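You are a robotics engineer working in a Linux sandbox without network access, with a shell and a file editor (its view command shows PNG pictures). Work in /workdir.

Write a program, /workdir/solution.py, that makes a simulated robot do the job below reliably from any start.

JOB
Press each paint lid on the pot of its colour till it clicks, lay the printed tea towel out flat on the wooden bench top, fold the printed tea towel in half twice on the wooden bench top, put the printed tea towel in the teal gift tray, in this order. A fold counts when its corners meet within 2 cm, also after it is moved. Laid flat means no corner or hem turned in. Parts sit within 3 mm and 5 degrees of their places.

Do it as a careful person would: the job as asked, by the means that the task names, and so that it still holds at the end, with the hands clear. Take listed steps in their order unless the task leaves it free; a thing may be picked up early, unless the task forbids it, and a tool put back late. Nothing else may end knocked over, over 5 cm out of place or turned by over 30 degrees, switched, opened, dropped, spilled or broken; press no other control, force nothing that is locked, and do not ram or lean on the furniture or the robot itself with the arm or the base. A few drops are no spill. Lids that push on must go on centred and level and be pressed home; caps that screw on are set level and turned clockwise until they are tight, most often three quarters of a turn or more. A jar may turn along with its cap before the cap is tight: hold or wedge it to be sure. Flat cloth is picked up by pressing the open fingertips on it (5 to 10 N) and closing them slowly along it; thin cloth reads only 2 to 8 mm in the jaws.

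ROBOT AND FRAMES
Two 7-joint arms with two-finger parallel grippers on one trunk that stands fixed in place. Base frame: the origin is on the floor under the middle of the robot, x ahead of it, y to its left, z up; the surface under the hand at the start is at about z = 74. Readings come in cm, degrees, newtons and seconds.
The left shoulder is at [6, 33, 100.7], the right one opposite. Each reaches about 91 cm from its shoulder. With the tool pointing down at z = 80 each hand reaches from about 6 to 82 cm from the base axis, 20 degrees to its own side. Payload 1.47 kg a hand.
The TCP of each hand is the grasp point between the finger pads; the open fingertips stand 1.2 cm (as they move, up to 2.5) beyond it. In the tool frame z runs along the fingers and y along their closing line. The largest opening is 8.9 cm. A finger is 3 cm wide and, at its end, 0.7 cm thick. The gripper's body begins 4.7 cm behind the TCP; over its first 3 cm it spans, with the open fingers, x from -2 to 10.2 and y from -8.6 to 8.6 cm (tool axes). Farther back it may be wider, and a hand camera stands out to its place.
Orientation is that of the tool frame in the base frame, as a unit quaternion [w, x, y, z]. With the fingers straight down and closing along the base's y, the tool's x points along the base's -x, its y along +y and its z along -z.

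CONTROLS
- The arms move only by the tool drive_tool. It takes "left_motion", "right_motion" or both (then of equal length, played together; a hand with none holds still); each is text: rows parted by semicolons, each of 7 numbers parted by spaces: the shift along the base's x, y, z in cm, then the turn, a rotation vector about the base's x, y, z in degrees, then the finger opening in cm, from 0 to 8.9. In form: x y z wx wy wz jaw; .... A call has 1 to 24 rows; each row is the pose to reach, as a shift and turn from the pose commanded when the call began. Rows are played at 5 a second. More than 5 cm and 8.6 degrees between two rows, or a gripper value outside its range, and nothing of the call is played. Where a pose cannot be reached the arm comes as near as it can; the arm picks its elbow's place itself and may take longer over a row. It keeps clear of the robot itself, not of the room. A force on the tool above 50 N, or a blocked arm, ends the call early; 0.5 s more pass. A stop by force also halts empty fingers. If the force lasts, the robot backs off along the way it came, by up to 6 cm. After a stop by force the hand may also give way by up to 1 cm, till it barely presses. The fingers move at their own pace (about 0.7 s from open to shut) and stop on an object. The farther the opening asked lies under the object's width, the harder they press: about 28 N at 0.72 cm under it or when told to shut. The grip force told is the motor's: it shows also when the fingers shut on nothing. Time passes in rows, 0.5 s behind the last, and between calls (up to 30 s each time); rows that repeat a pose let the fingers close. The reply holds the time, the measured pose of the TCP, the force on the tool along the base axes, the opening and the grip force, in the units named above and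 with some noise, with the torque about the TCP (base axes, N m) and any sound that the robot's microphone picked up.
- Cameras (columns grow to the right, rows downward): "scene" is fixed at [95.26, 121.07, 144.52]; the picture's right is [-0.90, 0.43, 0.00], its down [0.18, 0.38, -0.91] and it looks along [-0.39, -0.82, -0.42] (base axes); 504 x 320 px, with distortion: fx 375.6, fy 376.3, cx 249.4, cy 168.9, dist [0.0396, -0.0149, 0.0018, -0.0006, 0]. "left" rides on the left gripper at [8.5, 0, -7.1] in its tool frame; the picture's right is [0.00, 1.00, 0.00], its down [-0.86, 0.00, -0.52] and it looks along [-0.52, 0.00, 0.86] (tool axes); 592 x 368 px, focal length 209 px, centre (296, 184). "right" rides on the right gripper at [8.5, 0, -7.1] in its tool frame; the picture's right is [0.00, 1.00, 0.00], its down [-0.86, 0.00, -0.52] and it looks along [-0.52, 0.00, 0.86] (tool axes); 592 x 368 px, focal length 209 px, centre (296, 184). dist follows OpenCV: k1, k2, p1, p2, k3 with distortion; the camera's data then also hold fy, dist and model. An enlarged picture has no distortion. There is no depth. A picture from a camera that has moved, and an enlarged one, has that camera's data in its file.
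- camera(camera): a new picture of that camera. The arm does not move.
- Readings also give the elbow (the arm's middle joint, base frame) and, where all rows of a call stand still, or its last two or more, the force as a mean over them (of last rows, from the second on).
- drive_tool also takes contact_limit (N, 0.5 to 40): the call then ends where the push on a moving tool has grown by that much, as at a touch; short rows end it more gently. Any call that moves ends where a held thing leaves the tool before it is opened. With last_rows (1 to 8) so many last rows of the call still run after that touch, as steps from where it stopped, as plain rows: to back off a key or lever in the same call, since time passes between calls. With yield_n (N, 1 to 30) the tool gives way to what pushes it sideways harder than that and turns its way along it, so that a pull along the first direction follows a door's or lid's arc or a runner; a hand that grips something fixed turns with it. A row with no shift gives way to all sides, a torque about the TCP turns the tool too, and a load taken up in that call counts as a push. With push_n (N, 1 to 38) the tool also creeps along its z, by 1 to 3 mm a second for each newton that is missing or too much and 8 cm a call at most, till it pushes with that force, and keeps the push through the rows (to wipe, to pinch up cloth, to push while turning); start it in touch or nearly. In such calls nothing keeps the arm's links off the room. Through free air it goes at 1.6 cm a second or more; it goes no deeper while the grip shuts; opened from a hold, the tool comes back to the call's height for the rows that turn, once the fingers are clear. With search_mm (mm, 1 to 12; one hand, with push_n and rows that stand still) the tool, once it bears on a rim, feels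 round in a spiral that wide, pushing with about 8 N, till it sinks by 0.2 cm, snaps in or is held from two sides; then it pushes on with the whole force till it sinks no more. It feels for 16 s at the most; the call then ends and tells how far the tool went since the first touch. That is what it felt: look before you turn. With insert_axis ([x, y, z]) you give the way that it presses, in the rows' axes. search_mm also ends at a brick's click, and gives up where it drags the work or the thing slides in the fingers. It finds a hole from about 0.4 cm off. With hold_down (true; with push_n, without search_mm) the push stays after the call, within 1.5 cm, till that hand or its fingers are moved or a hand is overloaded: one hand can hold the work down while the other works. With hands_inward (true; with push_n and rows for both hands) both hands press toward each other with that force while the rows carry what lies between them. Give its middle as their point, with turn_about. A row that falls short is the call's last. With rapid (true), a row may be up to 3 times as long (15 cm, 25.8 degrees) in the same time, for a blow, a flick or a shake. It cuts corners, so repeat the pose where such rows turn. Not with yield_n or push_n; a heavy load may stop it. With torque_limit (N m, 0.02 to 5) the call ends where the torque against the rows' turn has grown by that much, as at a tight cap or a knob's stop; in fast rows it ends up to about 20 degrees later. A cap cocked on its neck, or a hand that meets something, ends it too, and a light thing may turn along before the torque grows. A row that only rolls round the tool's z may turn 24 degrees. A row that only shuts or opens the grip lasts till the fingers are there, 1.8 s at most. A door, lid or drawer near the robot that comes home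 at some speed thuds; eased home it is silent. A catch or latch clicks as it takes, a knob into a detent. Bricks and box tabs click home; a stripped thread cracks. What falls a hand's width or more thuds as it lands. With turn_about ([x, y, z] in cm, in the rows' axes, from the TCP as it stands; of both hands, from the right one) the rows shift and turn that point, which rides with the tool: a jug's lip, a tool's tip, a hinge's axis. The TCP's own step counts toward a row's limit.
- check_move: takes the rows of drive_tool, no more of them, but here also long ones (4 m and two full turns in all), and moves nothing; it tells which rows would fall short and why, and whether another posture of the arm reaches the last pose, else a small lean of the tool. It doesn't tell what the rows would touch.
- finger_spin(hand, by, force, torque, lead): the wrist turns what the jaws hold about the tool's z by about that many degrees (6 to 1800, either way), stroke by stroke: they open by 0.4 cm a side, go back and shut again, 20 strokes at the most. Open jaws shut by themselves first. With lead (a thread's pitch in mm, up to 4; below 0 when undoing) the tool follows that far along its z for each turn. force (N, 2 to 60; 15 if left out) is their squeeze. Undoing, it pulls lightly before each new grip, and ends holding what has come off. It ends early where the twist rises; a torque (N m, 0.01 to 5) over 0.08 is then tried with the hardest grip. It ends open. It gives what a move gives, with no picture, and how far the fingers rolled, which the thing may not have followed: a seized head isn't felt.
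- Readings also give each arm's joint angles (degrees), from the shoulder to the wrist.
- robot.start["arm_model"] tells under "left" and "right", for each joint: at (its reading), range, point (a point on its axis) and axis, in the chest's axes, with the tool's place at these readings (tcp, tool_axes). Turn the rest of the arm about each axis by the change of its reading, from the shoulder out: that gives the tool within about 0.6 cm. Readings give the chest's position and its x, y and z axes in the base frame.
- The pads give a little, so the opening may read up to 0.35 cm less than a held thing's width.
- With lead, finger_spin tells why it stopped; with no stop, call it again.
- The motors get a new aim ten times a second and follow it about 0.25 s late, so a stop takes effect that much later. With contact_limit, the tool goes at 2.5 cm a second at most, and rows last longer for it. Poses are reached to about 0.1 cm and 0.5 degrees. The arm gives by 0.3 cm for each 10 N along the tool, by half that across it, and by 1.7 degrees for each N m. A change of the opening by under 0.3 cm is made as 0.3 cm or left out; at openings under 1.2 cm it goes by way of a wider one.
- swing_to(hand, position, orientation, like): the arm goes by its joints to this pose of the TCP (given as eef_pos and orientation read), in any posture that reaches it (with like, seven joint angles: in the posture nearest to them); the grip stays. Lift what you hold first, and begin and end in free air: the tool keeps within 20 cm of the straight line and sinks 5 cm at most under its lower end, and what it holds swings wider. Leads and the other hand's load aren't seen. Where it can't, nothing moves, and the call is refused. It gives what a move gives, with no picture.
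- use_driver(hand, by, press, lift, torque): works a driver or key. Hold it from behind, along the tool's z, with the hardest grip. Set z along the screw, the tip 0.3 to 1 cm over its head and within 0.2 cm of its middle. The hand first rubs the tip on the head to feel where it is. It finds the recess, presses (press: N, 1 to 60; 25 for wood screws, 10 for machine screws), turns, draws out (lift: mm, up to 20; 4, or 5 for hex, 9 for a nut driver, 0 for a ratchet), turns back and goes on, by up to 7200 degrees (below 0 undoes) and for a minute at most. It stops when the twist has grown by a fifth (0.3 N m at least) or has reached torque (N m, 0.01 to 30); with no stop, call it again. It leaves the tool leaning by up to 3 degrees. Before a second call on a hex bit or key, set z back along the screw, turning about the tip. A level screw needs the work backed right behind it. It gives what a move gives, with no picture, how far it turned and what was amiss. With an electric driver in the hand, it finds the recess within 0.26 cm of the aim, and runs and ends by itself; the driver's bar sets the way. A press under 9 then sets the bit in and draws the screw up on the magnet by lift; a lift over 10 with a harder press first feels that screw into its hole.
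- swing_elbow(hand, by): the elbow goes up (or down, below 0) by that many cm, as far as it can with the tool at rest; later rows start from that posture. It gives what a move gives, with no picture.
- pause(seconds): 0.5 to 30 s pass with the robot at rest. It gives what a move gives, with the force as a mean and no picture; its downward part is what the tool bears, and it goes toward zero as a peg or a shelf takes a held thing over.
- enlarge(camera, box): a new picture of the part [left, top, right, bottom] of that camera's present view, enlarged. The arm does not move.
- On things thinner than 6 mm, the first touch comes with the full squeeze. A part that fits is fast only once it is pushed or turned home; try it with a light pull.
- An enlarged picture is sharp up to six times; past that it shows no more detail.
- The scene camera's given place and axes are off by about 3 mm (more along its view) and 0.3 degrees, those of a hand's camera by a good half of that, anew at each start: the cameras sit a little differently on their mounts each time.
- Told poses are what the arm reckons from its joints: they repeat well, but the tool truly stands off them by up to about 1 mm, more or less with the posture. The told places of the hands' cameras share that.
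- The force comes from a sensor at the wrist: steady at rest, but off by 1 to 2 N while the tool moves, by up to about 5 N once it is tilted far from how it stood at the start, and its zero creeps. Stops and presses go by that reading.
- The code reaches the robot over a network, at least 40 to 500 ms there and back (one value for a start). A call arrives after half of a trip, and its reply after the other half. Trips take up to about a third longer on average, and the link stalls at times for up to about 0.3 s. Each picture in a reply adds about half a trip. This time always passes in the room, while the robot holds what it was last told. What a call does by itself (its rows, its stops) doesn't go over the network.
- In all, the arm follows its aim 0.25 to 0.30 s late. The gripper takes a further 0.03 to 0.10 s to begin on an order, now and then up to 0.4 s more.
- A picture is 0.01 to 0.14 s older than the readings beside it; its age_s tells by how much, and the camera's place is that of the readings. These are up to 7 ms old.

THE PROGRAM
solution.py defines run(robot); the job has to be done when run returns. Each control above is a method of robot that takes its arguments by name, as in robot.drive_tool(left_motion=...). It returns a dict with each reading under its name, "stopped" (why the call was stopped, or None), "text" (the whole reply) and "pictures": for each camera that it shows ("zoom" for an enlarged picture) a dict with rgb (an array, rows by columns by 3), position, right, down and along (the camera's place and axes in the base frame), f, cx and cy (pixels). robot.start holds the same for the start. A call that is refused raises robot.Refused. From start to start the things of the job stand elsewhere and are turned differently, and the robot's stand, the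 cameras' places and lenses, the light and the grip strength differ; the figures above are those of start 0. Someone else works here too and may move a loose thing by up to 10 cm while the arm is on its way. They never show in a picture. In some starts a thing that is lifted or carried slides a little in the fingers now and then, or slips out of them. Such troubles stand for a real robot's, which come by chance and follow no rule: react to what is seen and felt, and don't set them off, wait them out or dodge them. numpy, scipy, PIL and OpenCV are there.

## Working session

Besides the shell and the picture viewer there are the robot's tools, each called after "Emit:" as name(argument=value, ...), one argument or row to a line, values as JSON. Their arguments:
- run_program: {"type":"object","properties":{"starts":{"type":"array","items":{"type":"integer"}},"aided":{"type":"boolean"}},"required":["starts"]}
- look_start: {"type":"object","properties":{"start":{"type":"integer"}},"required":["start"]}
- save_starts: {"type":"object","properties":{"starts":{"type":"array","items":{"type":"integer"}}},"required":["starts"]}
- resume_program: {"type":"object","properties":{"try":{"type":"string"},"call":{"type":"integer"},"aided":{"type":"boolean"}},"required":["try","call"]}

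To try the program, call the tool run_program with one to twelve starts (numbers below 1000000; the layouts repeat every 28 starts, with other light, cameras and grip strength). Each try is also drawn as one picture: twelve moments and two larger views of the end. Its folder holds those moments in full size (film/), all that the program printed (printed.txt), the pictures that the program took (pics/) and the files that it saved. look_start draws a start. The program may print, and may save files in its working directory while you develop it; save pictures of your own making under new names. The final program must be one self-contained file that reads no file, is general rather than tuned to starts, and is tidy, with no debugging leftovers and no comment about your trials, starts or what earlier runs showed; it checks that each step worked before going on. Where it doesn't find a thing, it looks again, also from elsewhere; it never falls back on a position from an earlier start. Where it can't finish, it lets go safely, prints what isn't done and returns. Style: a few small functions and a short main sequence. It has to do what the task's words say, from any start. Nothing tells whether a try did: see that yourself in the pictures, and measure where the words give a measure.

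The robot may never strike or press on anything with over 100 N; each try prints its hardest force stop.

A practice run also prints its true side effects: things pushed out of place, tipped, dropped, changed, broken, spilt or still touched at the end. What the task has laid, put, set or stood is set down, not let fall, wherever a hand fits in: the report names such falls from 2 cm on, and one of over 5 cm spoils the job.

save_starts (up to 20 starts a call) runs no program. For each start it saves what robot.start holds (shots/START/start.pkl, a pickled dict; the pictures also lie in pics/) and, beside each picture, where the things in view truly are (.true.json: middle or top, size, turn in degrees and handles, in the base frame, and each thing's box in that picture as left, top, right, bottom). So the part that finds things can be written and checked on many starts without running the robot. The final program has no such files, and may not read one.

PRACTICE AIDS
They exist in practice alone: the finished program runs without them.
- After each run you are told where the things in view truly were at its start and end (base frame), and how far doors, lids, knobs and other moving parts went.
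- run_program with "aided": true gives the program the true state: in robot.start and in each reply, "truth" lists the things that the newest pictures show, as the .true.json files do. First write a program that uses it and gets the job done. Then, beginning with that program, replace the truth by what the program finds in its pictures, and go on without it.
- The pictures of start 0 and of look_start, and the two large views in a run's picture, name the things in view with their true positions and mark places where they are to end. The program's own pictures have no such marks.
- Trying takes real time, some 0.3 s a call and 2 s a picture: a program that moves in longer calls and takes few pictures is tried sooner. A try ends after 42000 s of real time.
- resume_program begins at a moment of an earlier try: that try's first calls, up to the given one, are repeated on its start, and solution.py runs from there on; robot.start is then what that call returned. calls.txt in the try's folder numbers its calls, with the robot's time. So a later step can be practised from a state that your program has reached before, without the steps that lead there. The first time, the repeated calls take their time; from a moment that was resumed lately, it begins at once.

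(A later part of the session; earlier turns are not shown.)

Emit:
run_program(
  starts=[616,618,619,622,623,625,626,627,631,634,635,639],
  aided=true,
)

```text
start 616: the program ran to its end; ended at 388 s after 230 calls; force stops 0; side effects: none; picture: runs/054_start616/film.png
truly, at the start (base frame, cm): red paint lid middle [47.2, -58.1, 74.6], turned -89.0 degrees; yellow paint lid middle [45.0, -41.0, 75.5], turned 146.0 degrees; green paint lid middle [44.1, -49.3, 75.5], turned -155.0 degrees; blue paint lid middle [44.6, -25.8, 74.6], turned 47.0 degrees; orange paint lid middle [33.1, -56.0, 74.6], turned 83.0 degrees; black paint lid middle [31.2, -45.9, 75.3], turned 20.0 degrees; printed tea towel middle [69.3, 38.0, 76.0], its own corners [[74.9, 43.7, 74.1], [67.6, 44.2, 74.1], [71.0, 39.6, 74.8], [73.3, 43.3, 75.2]], 21% lying open; wooden bench top top [67.3, -7.8, 74.0], turned 90.0 degrees; towel tray top [40.1, 30.5, 74.4], turned -89.0 degrees; lid board middle [41.3, -44.8, 74.4], turned -90.0 degrees; paint set middle [60.3, -43.8, 76.1], turned -90.0 degrees; teal gift tray middle [40.1, 30.5, 75.7], turned -89.0 degrees
truly, at the end (base frame, cm): red paint lid middle [57.5, -38.1, 78.0], turned -92.0 degrees; yellow paint lid middle [57.1, -43.5, 78.0], turned 63.0 degrees; green paint lid middle [56.7, -48.9, 78.0], turned -160.0 degrees; blue paint lid middle [62.8, -38.5, 78.0], turned 46.0 degrees; orange paint lid middle [62.5, -43.9, 78.0], turned 82.0 degrees; black paint lid middle [62.1, -49.3, 78.0], turned 16.0 degrees; printed tea towel middle [69.3, 38.0, 76.0], its own corners [[74.9, 43.7, 74.1], [67.6, 44.2, 74.1], [71.0, 39.6, 74.8], [73.3, 43.3, 75.2]], 21% lying open; wooden bench top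 top [67.3, -7.8, 74.0], turned 90.0 degrees; towel tray top [40.1, 30.5, 74.4], turned -89.0 degrees; teal gift tray middle [40.1, 30.5, 75.7], turned -89.0 degrees

start 618: the program ran to its end; ended at 430 s after 217 calls; force stops 0; side effects: none; picture: runs/054_start618/film.png
truly, at the start (base frame, cm): red paint lid middle [26.0, -60.3, 75.2], turned 143.0 degrees; yellow paint lid middle [38.0, -43.4, 74.6], turned -95.0 degrees; green paint lid middle [26.8, -41.7, 74.6], turned 40.0 degrees; blue paint lid middle [32.7, -57.0, 75.5], turned 116.0 degrees; orange paint lid middle [43.4, -58.9, 75.5], turned -80.0 degrees; black paint lid middle [30.3, -72.3, 74.6], turned 141.0 degrees; printed tea towel middle [63.6, 24.0, 76.0], its own corners [[70.3, 28.4, 74.1], [63.1, 30.4, 74.1], [65.6, 25.1, 74.8], [68.6, 28.4, 75.2]], 21% lying open; wooden bench top top [62.3, -22.8, 74.0], turned 90.0 degrees; towel tray top [36.3, 16.3, 74.4], turned -92.0 degrees; teal gift tray middle [36.3, 16.3, 75.7], turned -92.0 degrees; lid board middle [36.3, -59.8, 74.4], turned -90.0 degrees
truly, at the end (base frame, cm): red paint lid middle [52.2, -53.3, 78.0], turned 137.0 degrees; yellow paint lid middle [52.3, -58.7, 78.0], turned -96.0 degrees; green paint lid middle [52.3, -64.1, 78.0], turned 44.0 degrees; blue paint lid middle [57.6, -53.2, 78.0], turned 166.0 degrees; orange paint lid middle [57.7, -58.6, 78.0], turned -90.0 degrees; black paint lid middle [57.7, -64.0, 78.0], turned 142.0 degrees; printed tea towel middle [63.6, 24.0, 76.0], its own corners [[70.3, 28.4, 74.1], [63.1, 30.4, 74.1], [65.6, 25.1, 74.8], [68.6, 28.4, 75.2]], 21% lying open; wooden bench top top [62.3, -22.8, 74.0], turned 90.0 degrees; towel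 tray top [36.3, 16.3, 74.4], turned -92.0 degrees

start 619: the program ran to its end; ended at 393 s after 217 calls; force stops 0; side effects: none; picture: runs/054_start619/film.png
truly, at the start (base frame, cm): red paint lid middle [35.5, -66.3, 74.6], turned -72.0 degrees; yellow paint lid middle [24.8, -36.6, 74.6], turned 170.0 degrees; green paint lid middle [47.4, -32.0, 74.6], turned -45.0 degrees; blue paint lid middle [31.6, -43.9, 75.5], turned 80.0 degrees; orange paint lid middle [40.0, -59.2, 74.6], turned 44.0 degrees; black paint lid middle [35.2, -26.8, 74.6], turned -16.0 degrees; printed tea towel middle [63.3, 34.2, 76.0], its own corners [[67.7, 40.9, 74.1], [60.4, 40.0, 74.1], [64.7, 36.1, 74.8], [66.2, 40.3, 75.3]], 21% lying open; wooden bench top top [62.3, -12.8, 74.0], turned 90.0 degrees; towel tray top [35.8, 26.5, 74.4], turned -94.0 degrees; paint set middle [55.3, -48.8, 76.1], turned -90.0 degrees; lid board middle [36.3, -49.8, 74.4], turned -90.0 degrees; teal gift tray middle [35.8, 26.5, 75.7], turned -94.0 degrees
truly, at the end (base frame, cm): red paint lid middle [52.2, -43.5, 78.0], turned -71.0 degrees; yellow paint lid middle [52.3, -48.9, 78.0], turned 170.0 degrees; green paint lid middle [52.3, -54.3, 78.0], turned -59.0 degrees; blue paint lid middle [57.6, -43.5, 78.0], turned 106.0 degrees; orange paint lid middle [57.7, -48.9, 78.0], turned 114.0 degrees; black paint lid middle [57.7, -54.3, 78.0], turned -15.0 degrees; printed tea towel middle [63.3, 34.2, 76.0], its own corners [[67.7, 40.9, 74.1], [60.4, 40.0, 74.1], [64.7, 36.1, 74.8], [66.2, 40.3, 75.3]], 21% lying open; wooden bench top top [62.3, -12.8, 74.0], turned 90.0 degrees; towel tray top [35.8, 26.5, 74.4], turned -94.0 degrees

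start 622: the program ran to its end; ended at 482 s after 301 calls; force stops 1, the hardest at 79 N; side effects: none; picture: runs/054_start622/film.png
truly, at the start (base frame, cm): red paint lid middle [61.5, -53.4, 74.6], turned -180.0 degrees; yellow paint lid middle [40.4, -39.6, 75.5], turned -97.0 degrees; green paint lid middle [38.9, -57.2, 74.6], turned 34.0 degrees; blue paint lid middle [36.2, -49.6, 74.6], turned 92.0 degrees; orange paint lid middle [48.3, -34.8, 75.5], turned 59.0 degrees; black paint lid middle [48.6, -16.5, 74.6], turned 7.0 degrees; printed tea towel middle [73.3, 43.2, 76.0], its own corners [[77.4, 50.0, 74.1], [70.1, 48.8, 74.1], [74.6, 45.1, 74.8], [75.9, 49.2, 75.2]], 21% lying open; wooden bench top top [72.3, -2.8, 74.0], turned 90.0 degrees; towel tray top [45.7, 36.4, 74.4], turned -88.0 degrees; teal gift tray middle [45.7, 36.4, 75.7], turned -88.0 degrees; lid board middle [47.5, -38.4, 74.4], turned -87.0 degrees; paint set middle [65.3, -38.8, 76.1], turned -90.0 degrees
truly, at the end (base frame, cm): red paint lid middle [62.6, -33.4, 78.0], turned 121.0 degrees; yellow paint lid middle [62.6, -38.8, 78.0], turned -98.0 degrees; green paint lid middle [62.6, -44.2, 78.0], turned 33.0 degrees; blue paint lid middle [68.0, -33.4, 78.0], turned 92.0 degrees; orange paint lid middle [68.0, -38.8, 78.0], turned 138.0 degrees; black paint lid middle [68.0, -44.2, 78.0], turned 8.0 degrees; printed tea towel middle [73.3, 43.2, 76.0], its own corners [[77.4, 50.0, 74.1], [70.1, 48.8, 74.1], [74.6, 45.1, 74.8], [75.9, 49.2, 75.2]], 21% lying open; wooden bench top top [72.3, -2.8, 74.0], turned 90.0 degrees; towel tray top [45.7, 36.4, 74.4], turned -88.0 degrees; teal gift tray middle [45.7, 36.4, 75.7], turned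 -88.0 degrees

start 623: the program ran to its end; ended at 606 s after 303 calls; force stops 0; side effects: none; picture: runs/054_start623/film.png
truly, at the start (base frame, cm): red paint lid middle [56.6, -78.6, 74.6], turned 113.0 degrees; yellow paint lid middle [36.4, -53.1, 74.6], turned 44.0 degrees; green paint lid middle [43.4, -80.9, 74.6], turned 101.0 degrees; blue paint lid middle [45.4, -61.9, 75.5], turned 69.0 degrees; orange paint lid middle [35.4, -60.8, 75.5], turned 28.0 degrees; black paint lid middle [30.9, -71.1, 75.1], turned 18.0 degrees; printed tea towel middle [69.6, 17.8, 76.0], its own corners [[73.3, 24.9, 74.1], [66.0, 23.2, 74.1], [70.7, 19.8, 74.8], [71.8, 24.1, 75.3]], 21% lying open; wooden bench top top [67.3, -27.8, 74.0], turned 90.0 degrees; towel tray top [42.1, 11.2, 74.4], turned -91.0 degrees; lid board middle [41.3, -64.8, 74.4], turned -90.0 degrees; teal gift tray middle [42.1, 11.2, 75.7], turned -91.0 degrees
truly, at the end (base frame, cm): red paint lid middle [57.0, -58.5, 78.0], turned 134.0 degrees; yellow paint lid middle [57.4, -63.8, 78.0], turned 48.0 degrees; green paint lid middle [57.8, -69.2, 78.0], turned 105.0 degrees; blue paint lid middle [62.4, -58.1, 78.0], turned 131.0 degrees; orange paint lid middle [62.8, -63.4, 78.0], turned -48.0 degrees; black paint lid middle [63.2, -68.8, 78.0], turned -12.0 degrees; printed tea towel middle [69.6, 17.8, 76.0], its own corners [[73.3, 24.9, 74.1], [66.0, 23.2, 74.1], [70.7, 19.8, 74.8], [71.8, 24.1, 75.3]], 21% lying open; wooden bench top top [67.3, -27.8, 74.0], turned 90.0 degrees; towel tray top [42.1, 11.2, 74.4], turned -91.0 degrees

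start 625: the program ran to its end; ended at 854 s after 426 calls; force stops 0; side effects: none; picture: runs/054_start625/film.png
truly, at the start (base frame, cm): red paint lid middle [44.3, -63.0, 75.5], turned 71.0 degrees; yellow paint lid middle [48.0, -39.2, 74.6], turned 84.0 degrees; green paint lid middle [23.8, -69.1, 74.6], turned 23.0 degrees; blue paint lid middle [40.3, -48.4, 74.6], turned 20.0 degrees; orange paint lid middle [41.6, -76.2, 74.6], turned -25.0 degrees; black paint lid middle [32.9, -72.7, 74.6], turned 174.0 degrees; printed tea towel middle [63.1, 25.1, 76.0], its own corners [[66.6, 32.2, 74.1], [59.4, 30.4, 74.1], [64.2, 27.1, 74.8], [65.2, 31.4, 75.3]], 21% lying open; wooden bench top top [62.3, -22.8, 74.0], turned 90.0 degrees; towel tray top [35.2, 19.1, 74.4], turned -90.0 degrees; teal gift tray middle [35.2, 19.1, 75.7], turned -90.0 degrees; lid board middle [36.3, -59.8, 74.4], turned -90.0 degrees
truly, at the end (base frame, cm): red paint lid middle [52.4, -52.4, 78.0], turned 140.0 degrees; yellow paint lid middle [52.2, -57.8, 78.0], turned 132.0 degrees; green paint lid middle [51.9, -63.2, 78.0], turned 22.0 degrees; blue paint lid middle [57.8, -52.7, 78.0], turned 17.0 degrees; orange paint lid middle [54.5, -60.1, 78.0], turned -138.0 degrees; black paint lid middle [57.3, -63.5, 78.0], turned 173.0 degrees; printed tea towel middle [63.1, 25.1, 76.0], its own corners [[66.6, 32.2, 74.1], [59.4, 30.4, 74.1], [64.2, 27.1, 74.8], [65.2, 31.4, 75.3]], 21% lying open; wooden bench top top [62.3, -22.8, 74.0], turned 90.0 degrees; towel tray top [35.2, 19.1, 74.4], turned -90.0 degrees

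start 626: the program ran to its end; ended at 443 s after 225 calls; force stops 0; side effects: none; picture: runs/054_start626/film.png
truly, at the start (base frame, cm): red paint lid middle [33.1, -56.5, 74.6], turned 138.0 degrees; yellow paint lid middle [28.5, -26.5, 74.6], turned -31.0 degrees; green paint lid middle [42.2, -57.1, 74.6], turned 23.0 degrees; blue paint lid middle [52.4, -21.1, 74.6], turned 87.0 degrees; orange paint lid middle [24.5, -44.9, 74.6], turned 155.0 degrees; black paint lid middle [24.7, -34.8, 74.6], turned 55.0 degrees; printed tea towel middle [62.6, 42.3, 76.0], its own corners [[65.2, 49.9, 74.1], [58.3, 47.1, 74.1], [63.5, 44.4, 74.8], [63.9, 48.8, 75.1]], 21% lying open; wooden bench top top [62.3, -2.8, 74.0], turned 90.0 degrees; towel tray top [34.5, 38.9, 74.4], turned -90.0 degrees; lid board middle [37.5, -41.4, 74.4], turned -90.0 degrees; paint set middle [55.3, -38.8, 76.1], turned -90.0 degrees; teal gift tray middle [34.5, 38.9, 75.7], turned -90.0 degrees
truly, at the end (base frame, cm): red paint lid middle [52.3, -33.3, 78.0], turned 138.0 degrees; yellow paint lid middle [52.4, -38.7, 78.0], turned -31.0 degrees; green paint lid middle [52.5, -44.1, 78.0], turned 49.0 degrees; blue paint lid middle [57.7, -33.2, 78.0], turned 89.0 degrees; orange paint lid middle [57.8, -38.6, 78.0], turned 157.0 degrees; black paint lid middle [57.9, -44.0, 78.0], turned 57.0 degrees; printed tea towel middle [62.6, 42.3, 76.0], its own corners [[65.2, 49.9, 74.1], [58.3, 47.1, 74.1], [63.5, 44.4, 74.8], [63.9, 48.8, 75.1]], 21% lying open; wooden bench top top [62.3, -2.8, 74.0], turned 90.0 degrees; towel tray top [34.5, 38.9, 74.4], turned -90.0 degrees

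start 627: the program ran to its end; ended at 586 s after 322 calls; force stops 0; side effects: none; picture: runs/054_start627/film.png
truly, at the start (base frame, cm): red paint lid middle [45.0, -50.0, 75.3], turned 109.0 degrees; yellow paint lid middle [32.2, -60.9, 75.2], turned 73.0 degrees; green paint lid middle [45.7, -72.8, 74.6], turned -126.0 degrees; blue paint lid middle [38.8, -50.3, 75.2], turned -159.0 degrees; orange paint lid middle [37.4, -75.2, 74.6], turned -5.0 degrees; black paint lid middle [37.7, -41.4, 74.6], turned -41.0 degrees; printed tea towel middle [66.4, 24.3, 76.0], its own corners [[72.1, 30.0, 74.1], [64.7, 30.5, 74.1], [68.1, 25.9, 74.8], [70.5, 29.6, 75.3]], 21% lying open; wooden bench top top [67.3, -22.8, 74.0], turned 90.0 degrees; towel tray top [41.7, 15.7, 74.4], turned -90.0 degrees; teal gift tray middle [41.7, 15.7, 75.7], turned -90.0 degrees; lid board middle [42.4, -57.4, 74.4], turned -81.0 degrees
truly, at the end (base frame, cm): red paint lid middle [57.2, -52.7, 78.0], turned -171.0 degrees; yellow paint lid middle [57.0, -58.1, 78.0], turned 67.0 degrees; green paint lid middle [56.8, -63.5, 78.0], turned -126.0 degrees; blue paint lid middle [62.5, -52.9, 78.0], turned -75.0 degrees; orange paint lid middle [62.4, -58.3, 78.0], turned -7.0 degrees; black paint lid middle [62.2, -63.7, 78.0], turned -41.0 degrees; printed tea towel middle [66.4, 24.3, 76.0], its own corners [[72.1, 30.0, 74.1], [64.7, 30.5, 74.1], [68.1, 25.9, 74.8], [70.5, 29.6, 75.3]], 21% lying open; wooden bench top top [67.3, -22.8, 74.0], turned 90.0 degrees; towel tray top [41.7, 15.7, 74.4], turned -90.0 degrees

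start 631: the program ran to its end; ended at 804 s after 462 calls; force stops 1, the hardest at 91 N; side effects: none; picture: runs/054_start631/film.png
truly, at the start (base frame, cm): red paint lid middle [41.8, -10.6, 74.6], turned 68.0 degrees; yellow paint lid middle [41.8, -30.1, 75.5], turned 25.0 degrees; green paint lid middle [31.5, -47.5, 74.6], turned 105.0 degrees; blue paint lid middle [47.7, -38.9, 75.5], turned -3.0 degrees; orange paint lid middle [42.6, -49.3, 74.6], turned 27.0 degrees; black paint lid middle [29.0, -29.9, 74.6], turned 145.0 degrees; printed tea towel middle [70.9, 49.1, 76.0], its own corners [[76.7, 54.5, 74.1], [69.4, 55.4, 74.1], [72.6, 50.6, 74.8], [75.1, 54.3, 75.3]], 21% lying open; wooden bench top top [67.3, 2.2, 74.0], turned 90.0 degrees; towel tray top [41.3, 42.2, 74.4], turned -91.0 degrees; teal gift tray middle [41.3, 42.2, 75.7], turned -91.0 degrees; lid board middle [40.6, -34.2, 74.4], turned -94.0 degrees; paint set middle [60.3, -33.8, 76.1], turned -90.0 degrees
truly, at the end (base frame, cm): red paint lid middle [56.4, -27.4, 78.0], turned 74.0 degrees; yellow paint lid middle [56.3, -32.8, 78.0], turned 20.0 degrees; green paint lid middle [56.3, -38.2, 78.0], turned 105.0 degrees; blue paint lid middle [61.8, -27.5, 78.0], turned 81.0 degrees; orange paint lid middle [61.3, -32.9, 78.8], turned -140.0 degrees; black paint lid middle [61.7, -38.3, 78.0], turned 161.0 degrees; printed tea towel middle [70.9, 49.1, 76.0], its own corners [[76.7, 54.5, 74.1], [69.4, 55.4, 74.1], [72.6, 50.6, 74.8], [75.1, 54.3, 75.3]], 21% lying open; wooden bench top top [67.3, 2.2, 74.0], turned 90.0 degrees; towel tray top [41.3, 42.2, 74.4], turned -91.0 degrees; teal gift tray middle [41.3, 42.2, 75.7], turned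 -91.0 degrees

start 634: the program ran to its end; ended at 376 s after 229 calls; force stops 0; side effects: none; picture: runs/054_start634/film.png
truly, at the start (base frame, cm): red paint lid middle [53.4, -44.2, 74.6], turned -120.0 degrees; yellow paint lid middle [51.8, -64.5, 75.5], turned -77.0 degrees; green paint lid middle [36.7, -58.7, 75.1], turned 150.0 degrees; blue paint lid middle [39.2, -77.6, 74.6], turned -121.0 degrees; orange paint lid middle [45.3, -69.0, 75.5], turned -90.0 degrees; black paint lid middle [53.4, -81.5, 74.6], turned -89.0 degrees; printed tea towel middle [72.6, 19.3, 76.0], its own corners [[79.5, 23.3, 74.1], [72.5, 25.7, 74.1], [74.6, 20.3, 74.8], [77.9, 23.4, 75.2]], 21% lying open; wooden bench top top [72.3, -27.8, 74.0], turned 90.0 degrees; towel tray top [46.3, 12.8, 74.4], turned -94.0 degrees; teal gift tray middle [46.3, 12.8, 75.7], turned -94.0 degrees; lid board middle [46.3, -64.8, 74.4], turned -90.0 degrees
truly, at the end (base frame, cm): red paint lid middle [62.6, -58.4, 78.0], turned -121.0 degrees; yellow paint lid middle [62.6, -63.8, 78.0], turned -77.0 degrees; green paint lid middle [62.6, -69.2, 78.0], turned -174.0 degrees; blue paint lid middle [68.0, -58.4, 78.0], turned -122.0 degrees; orange paint lid middle [68.0, -63.8, 78.0], turned -68.0 degrees; black paint lid middle [68.0, -69.2, 78.0], turned -101.0 degrees; printed tea towel middle [72.6, 19.3, 76.0], its own corners [[79.5, 23.3, 74.1], [72.5, 25.7, 74.1], [74.6, 20.3, 74.8], [77.9, 23.4, 75.2]], 21% lying open; wooden bench top top [72.3, -27.8, 74.0], turned 90.0 degrees; towel tray top [46.3, 12.8, 74.4], turned -94.0 degrees

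start 635: the program ran to its end; ended at 429 s after 241 calls; force stops 0; side effects: none; picture: runs/054_start635/film.png
truly, at the start (base frame, cm): red paint lid middle [46.3, -76.1, 74.6], turned 106.0 degrees; yellow paint lid middle [54.6, -57.6, 75.5], turned 90.0 degrees; green paint lid middle [50.7, -40.5, 74.6], turned -174.0 degrees; blue paint lid middle [32.6, -57.3, 74.6], turned 56.0 degrees; orange paint lid middle [54.8, -74.5, 74.6], turned 47.0 degrees; black paint lid middle [43.4, -41.0, 74.6], turned 154.0 degrees; printed tea towel middle [73.8, 23.8, 76.0], its own corners [[77.4, 30.9, 74.1], [70.2, 29.1, 74.1], [75.0, 25.7, 74.8], [76.0, 30.1, 75.2]], 21% lying open; wooden bench top top [72.3, -22.8, 74.0], turned 90.0 degrees; towel tray top [45.0, 17.9, 74.4], turned -92.0 degrees; teal gift tray middle [45.0, 17.9, 75.7], turned -92.0 degrees; lid board middle [48.2, -60.8, 74.4], turned -90.0 degrees
truly, at the end (base frame, cm): red paint lid middle [62.4, -53.6, 78.0], turned 106.0 degrees; yellow paint lid middle [62.5, -59.0, 78.0], turned 80.0 degrees; green paint lid middle [62.5, -64.4, 78.0], turned -174.0 degrees; blue paint lid middle [67.8, -53.5, 78.0], turned 46.0 degrees; orange paint lid middle [67.9, -58.9, 78.0], turned 46.0 degrees; black paint lid middle [67.9, -64.3, 78.0], turned 153.0 degrees; printed tea towel middle [73.8, 23.8, 76.0], its own corners [[77.4, 30.9, 74.1], [70.2, 29.1, 74.1], [75.0, 25.7, 74.8], [76.0, 30.1, 75.2]], 21% lying open; wooden bench top top [72.3, -22.8, 74.0], turned 90.0 degrees; towel tray top [45.0, 17.9, 74.4], turned -92.0 degrees; teal gift tray middle [45.0, 17.9, 75.7], turned -92.0 degrees

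start 639: the program ran to its end; ended at 539 s after 308 calls; force stops 0; side effects: none; picture: runs/054_start639/film.png
truly, at the start (base frame, cm): red paint lid middle [34.1, -30.6, 74.6], turned -122.0 degrees; yellow paint lid middle [61.5, -52.7, 74.6], turned 114.0 degrees; green paint lid middle [35.0, -50.6, 74.6], turned 73.0 degrees; blue paint lid middle [46.6, -18.7, 74.6], turned -142.0 degrees; orange paint lid middle [56.1, -43.9, 75.4], turned -118.0 degrees; black paint lid middle [43.1, -27.7, 74.6], turned 113.0 degrees; printed tea towel middle [73.0, 44.3, 76.0], its own corners [[79.6, 48.8, 74.1], [72.4, 50.7, 74.1], [74.9, 45.4, 74.8], [77.9, 48.8, 75.3]], 21% lying open; wooden bench top top [72.3, -2.8, 74.0], turned 90.0 degrees; towel tray top [46.0, 36.8, 74.4], turned -87.0 degrees; lid board middle [46.3, -39.8, 74.4], turned -90.0 degrees; teal gift tray middle [46.0, 36.8, 75.7], turned -87.0 degrees; paint set middle [65.3, -38.8, 76.1], turned -90.0 degrees
truly, at the end (base frame, cm): red paint lid middle [62.2, -32.3, 78.0], turned -123.0 degrees; yellow paint lid middle [62.2, -37.7, 78.0], turned 114.0 degrees; green paint lid middle [62.3, -43.1, 78.0], turned 75.0 degrees; blue paint lid middle [67.6, -32.3, 78.0], turned -138.0 degrees; orange paint lid middle [65.2, -40.3, 78.0], turned 39.0 degrees; black paint lid middle [67.7, -43.1, 78.0], turned 112.0 degrees; printed tea towel middle [73.0, 44.3, 76.0], its own corners [[79.6, 48.8, 74.1], [72.4, 50.7, 74.1], [74.9, 45.4, 74.8], [77.9, 48.8, 75.3]], 21% lying open; wooden bench top top [72.3, -2.8, 74.0], turned 90.0 degrees; towel tray top [46.0, 36.8, 74.4], turned -87.0 degrees; teal gift tray middle [46.0, 36.8, 75.7], turned -87.0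 degrees
```

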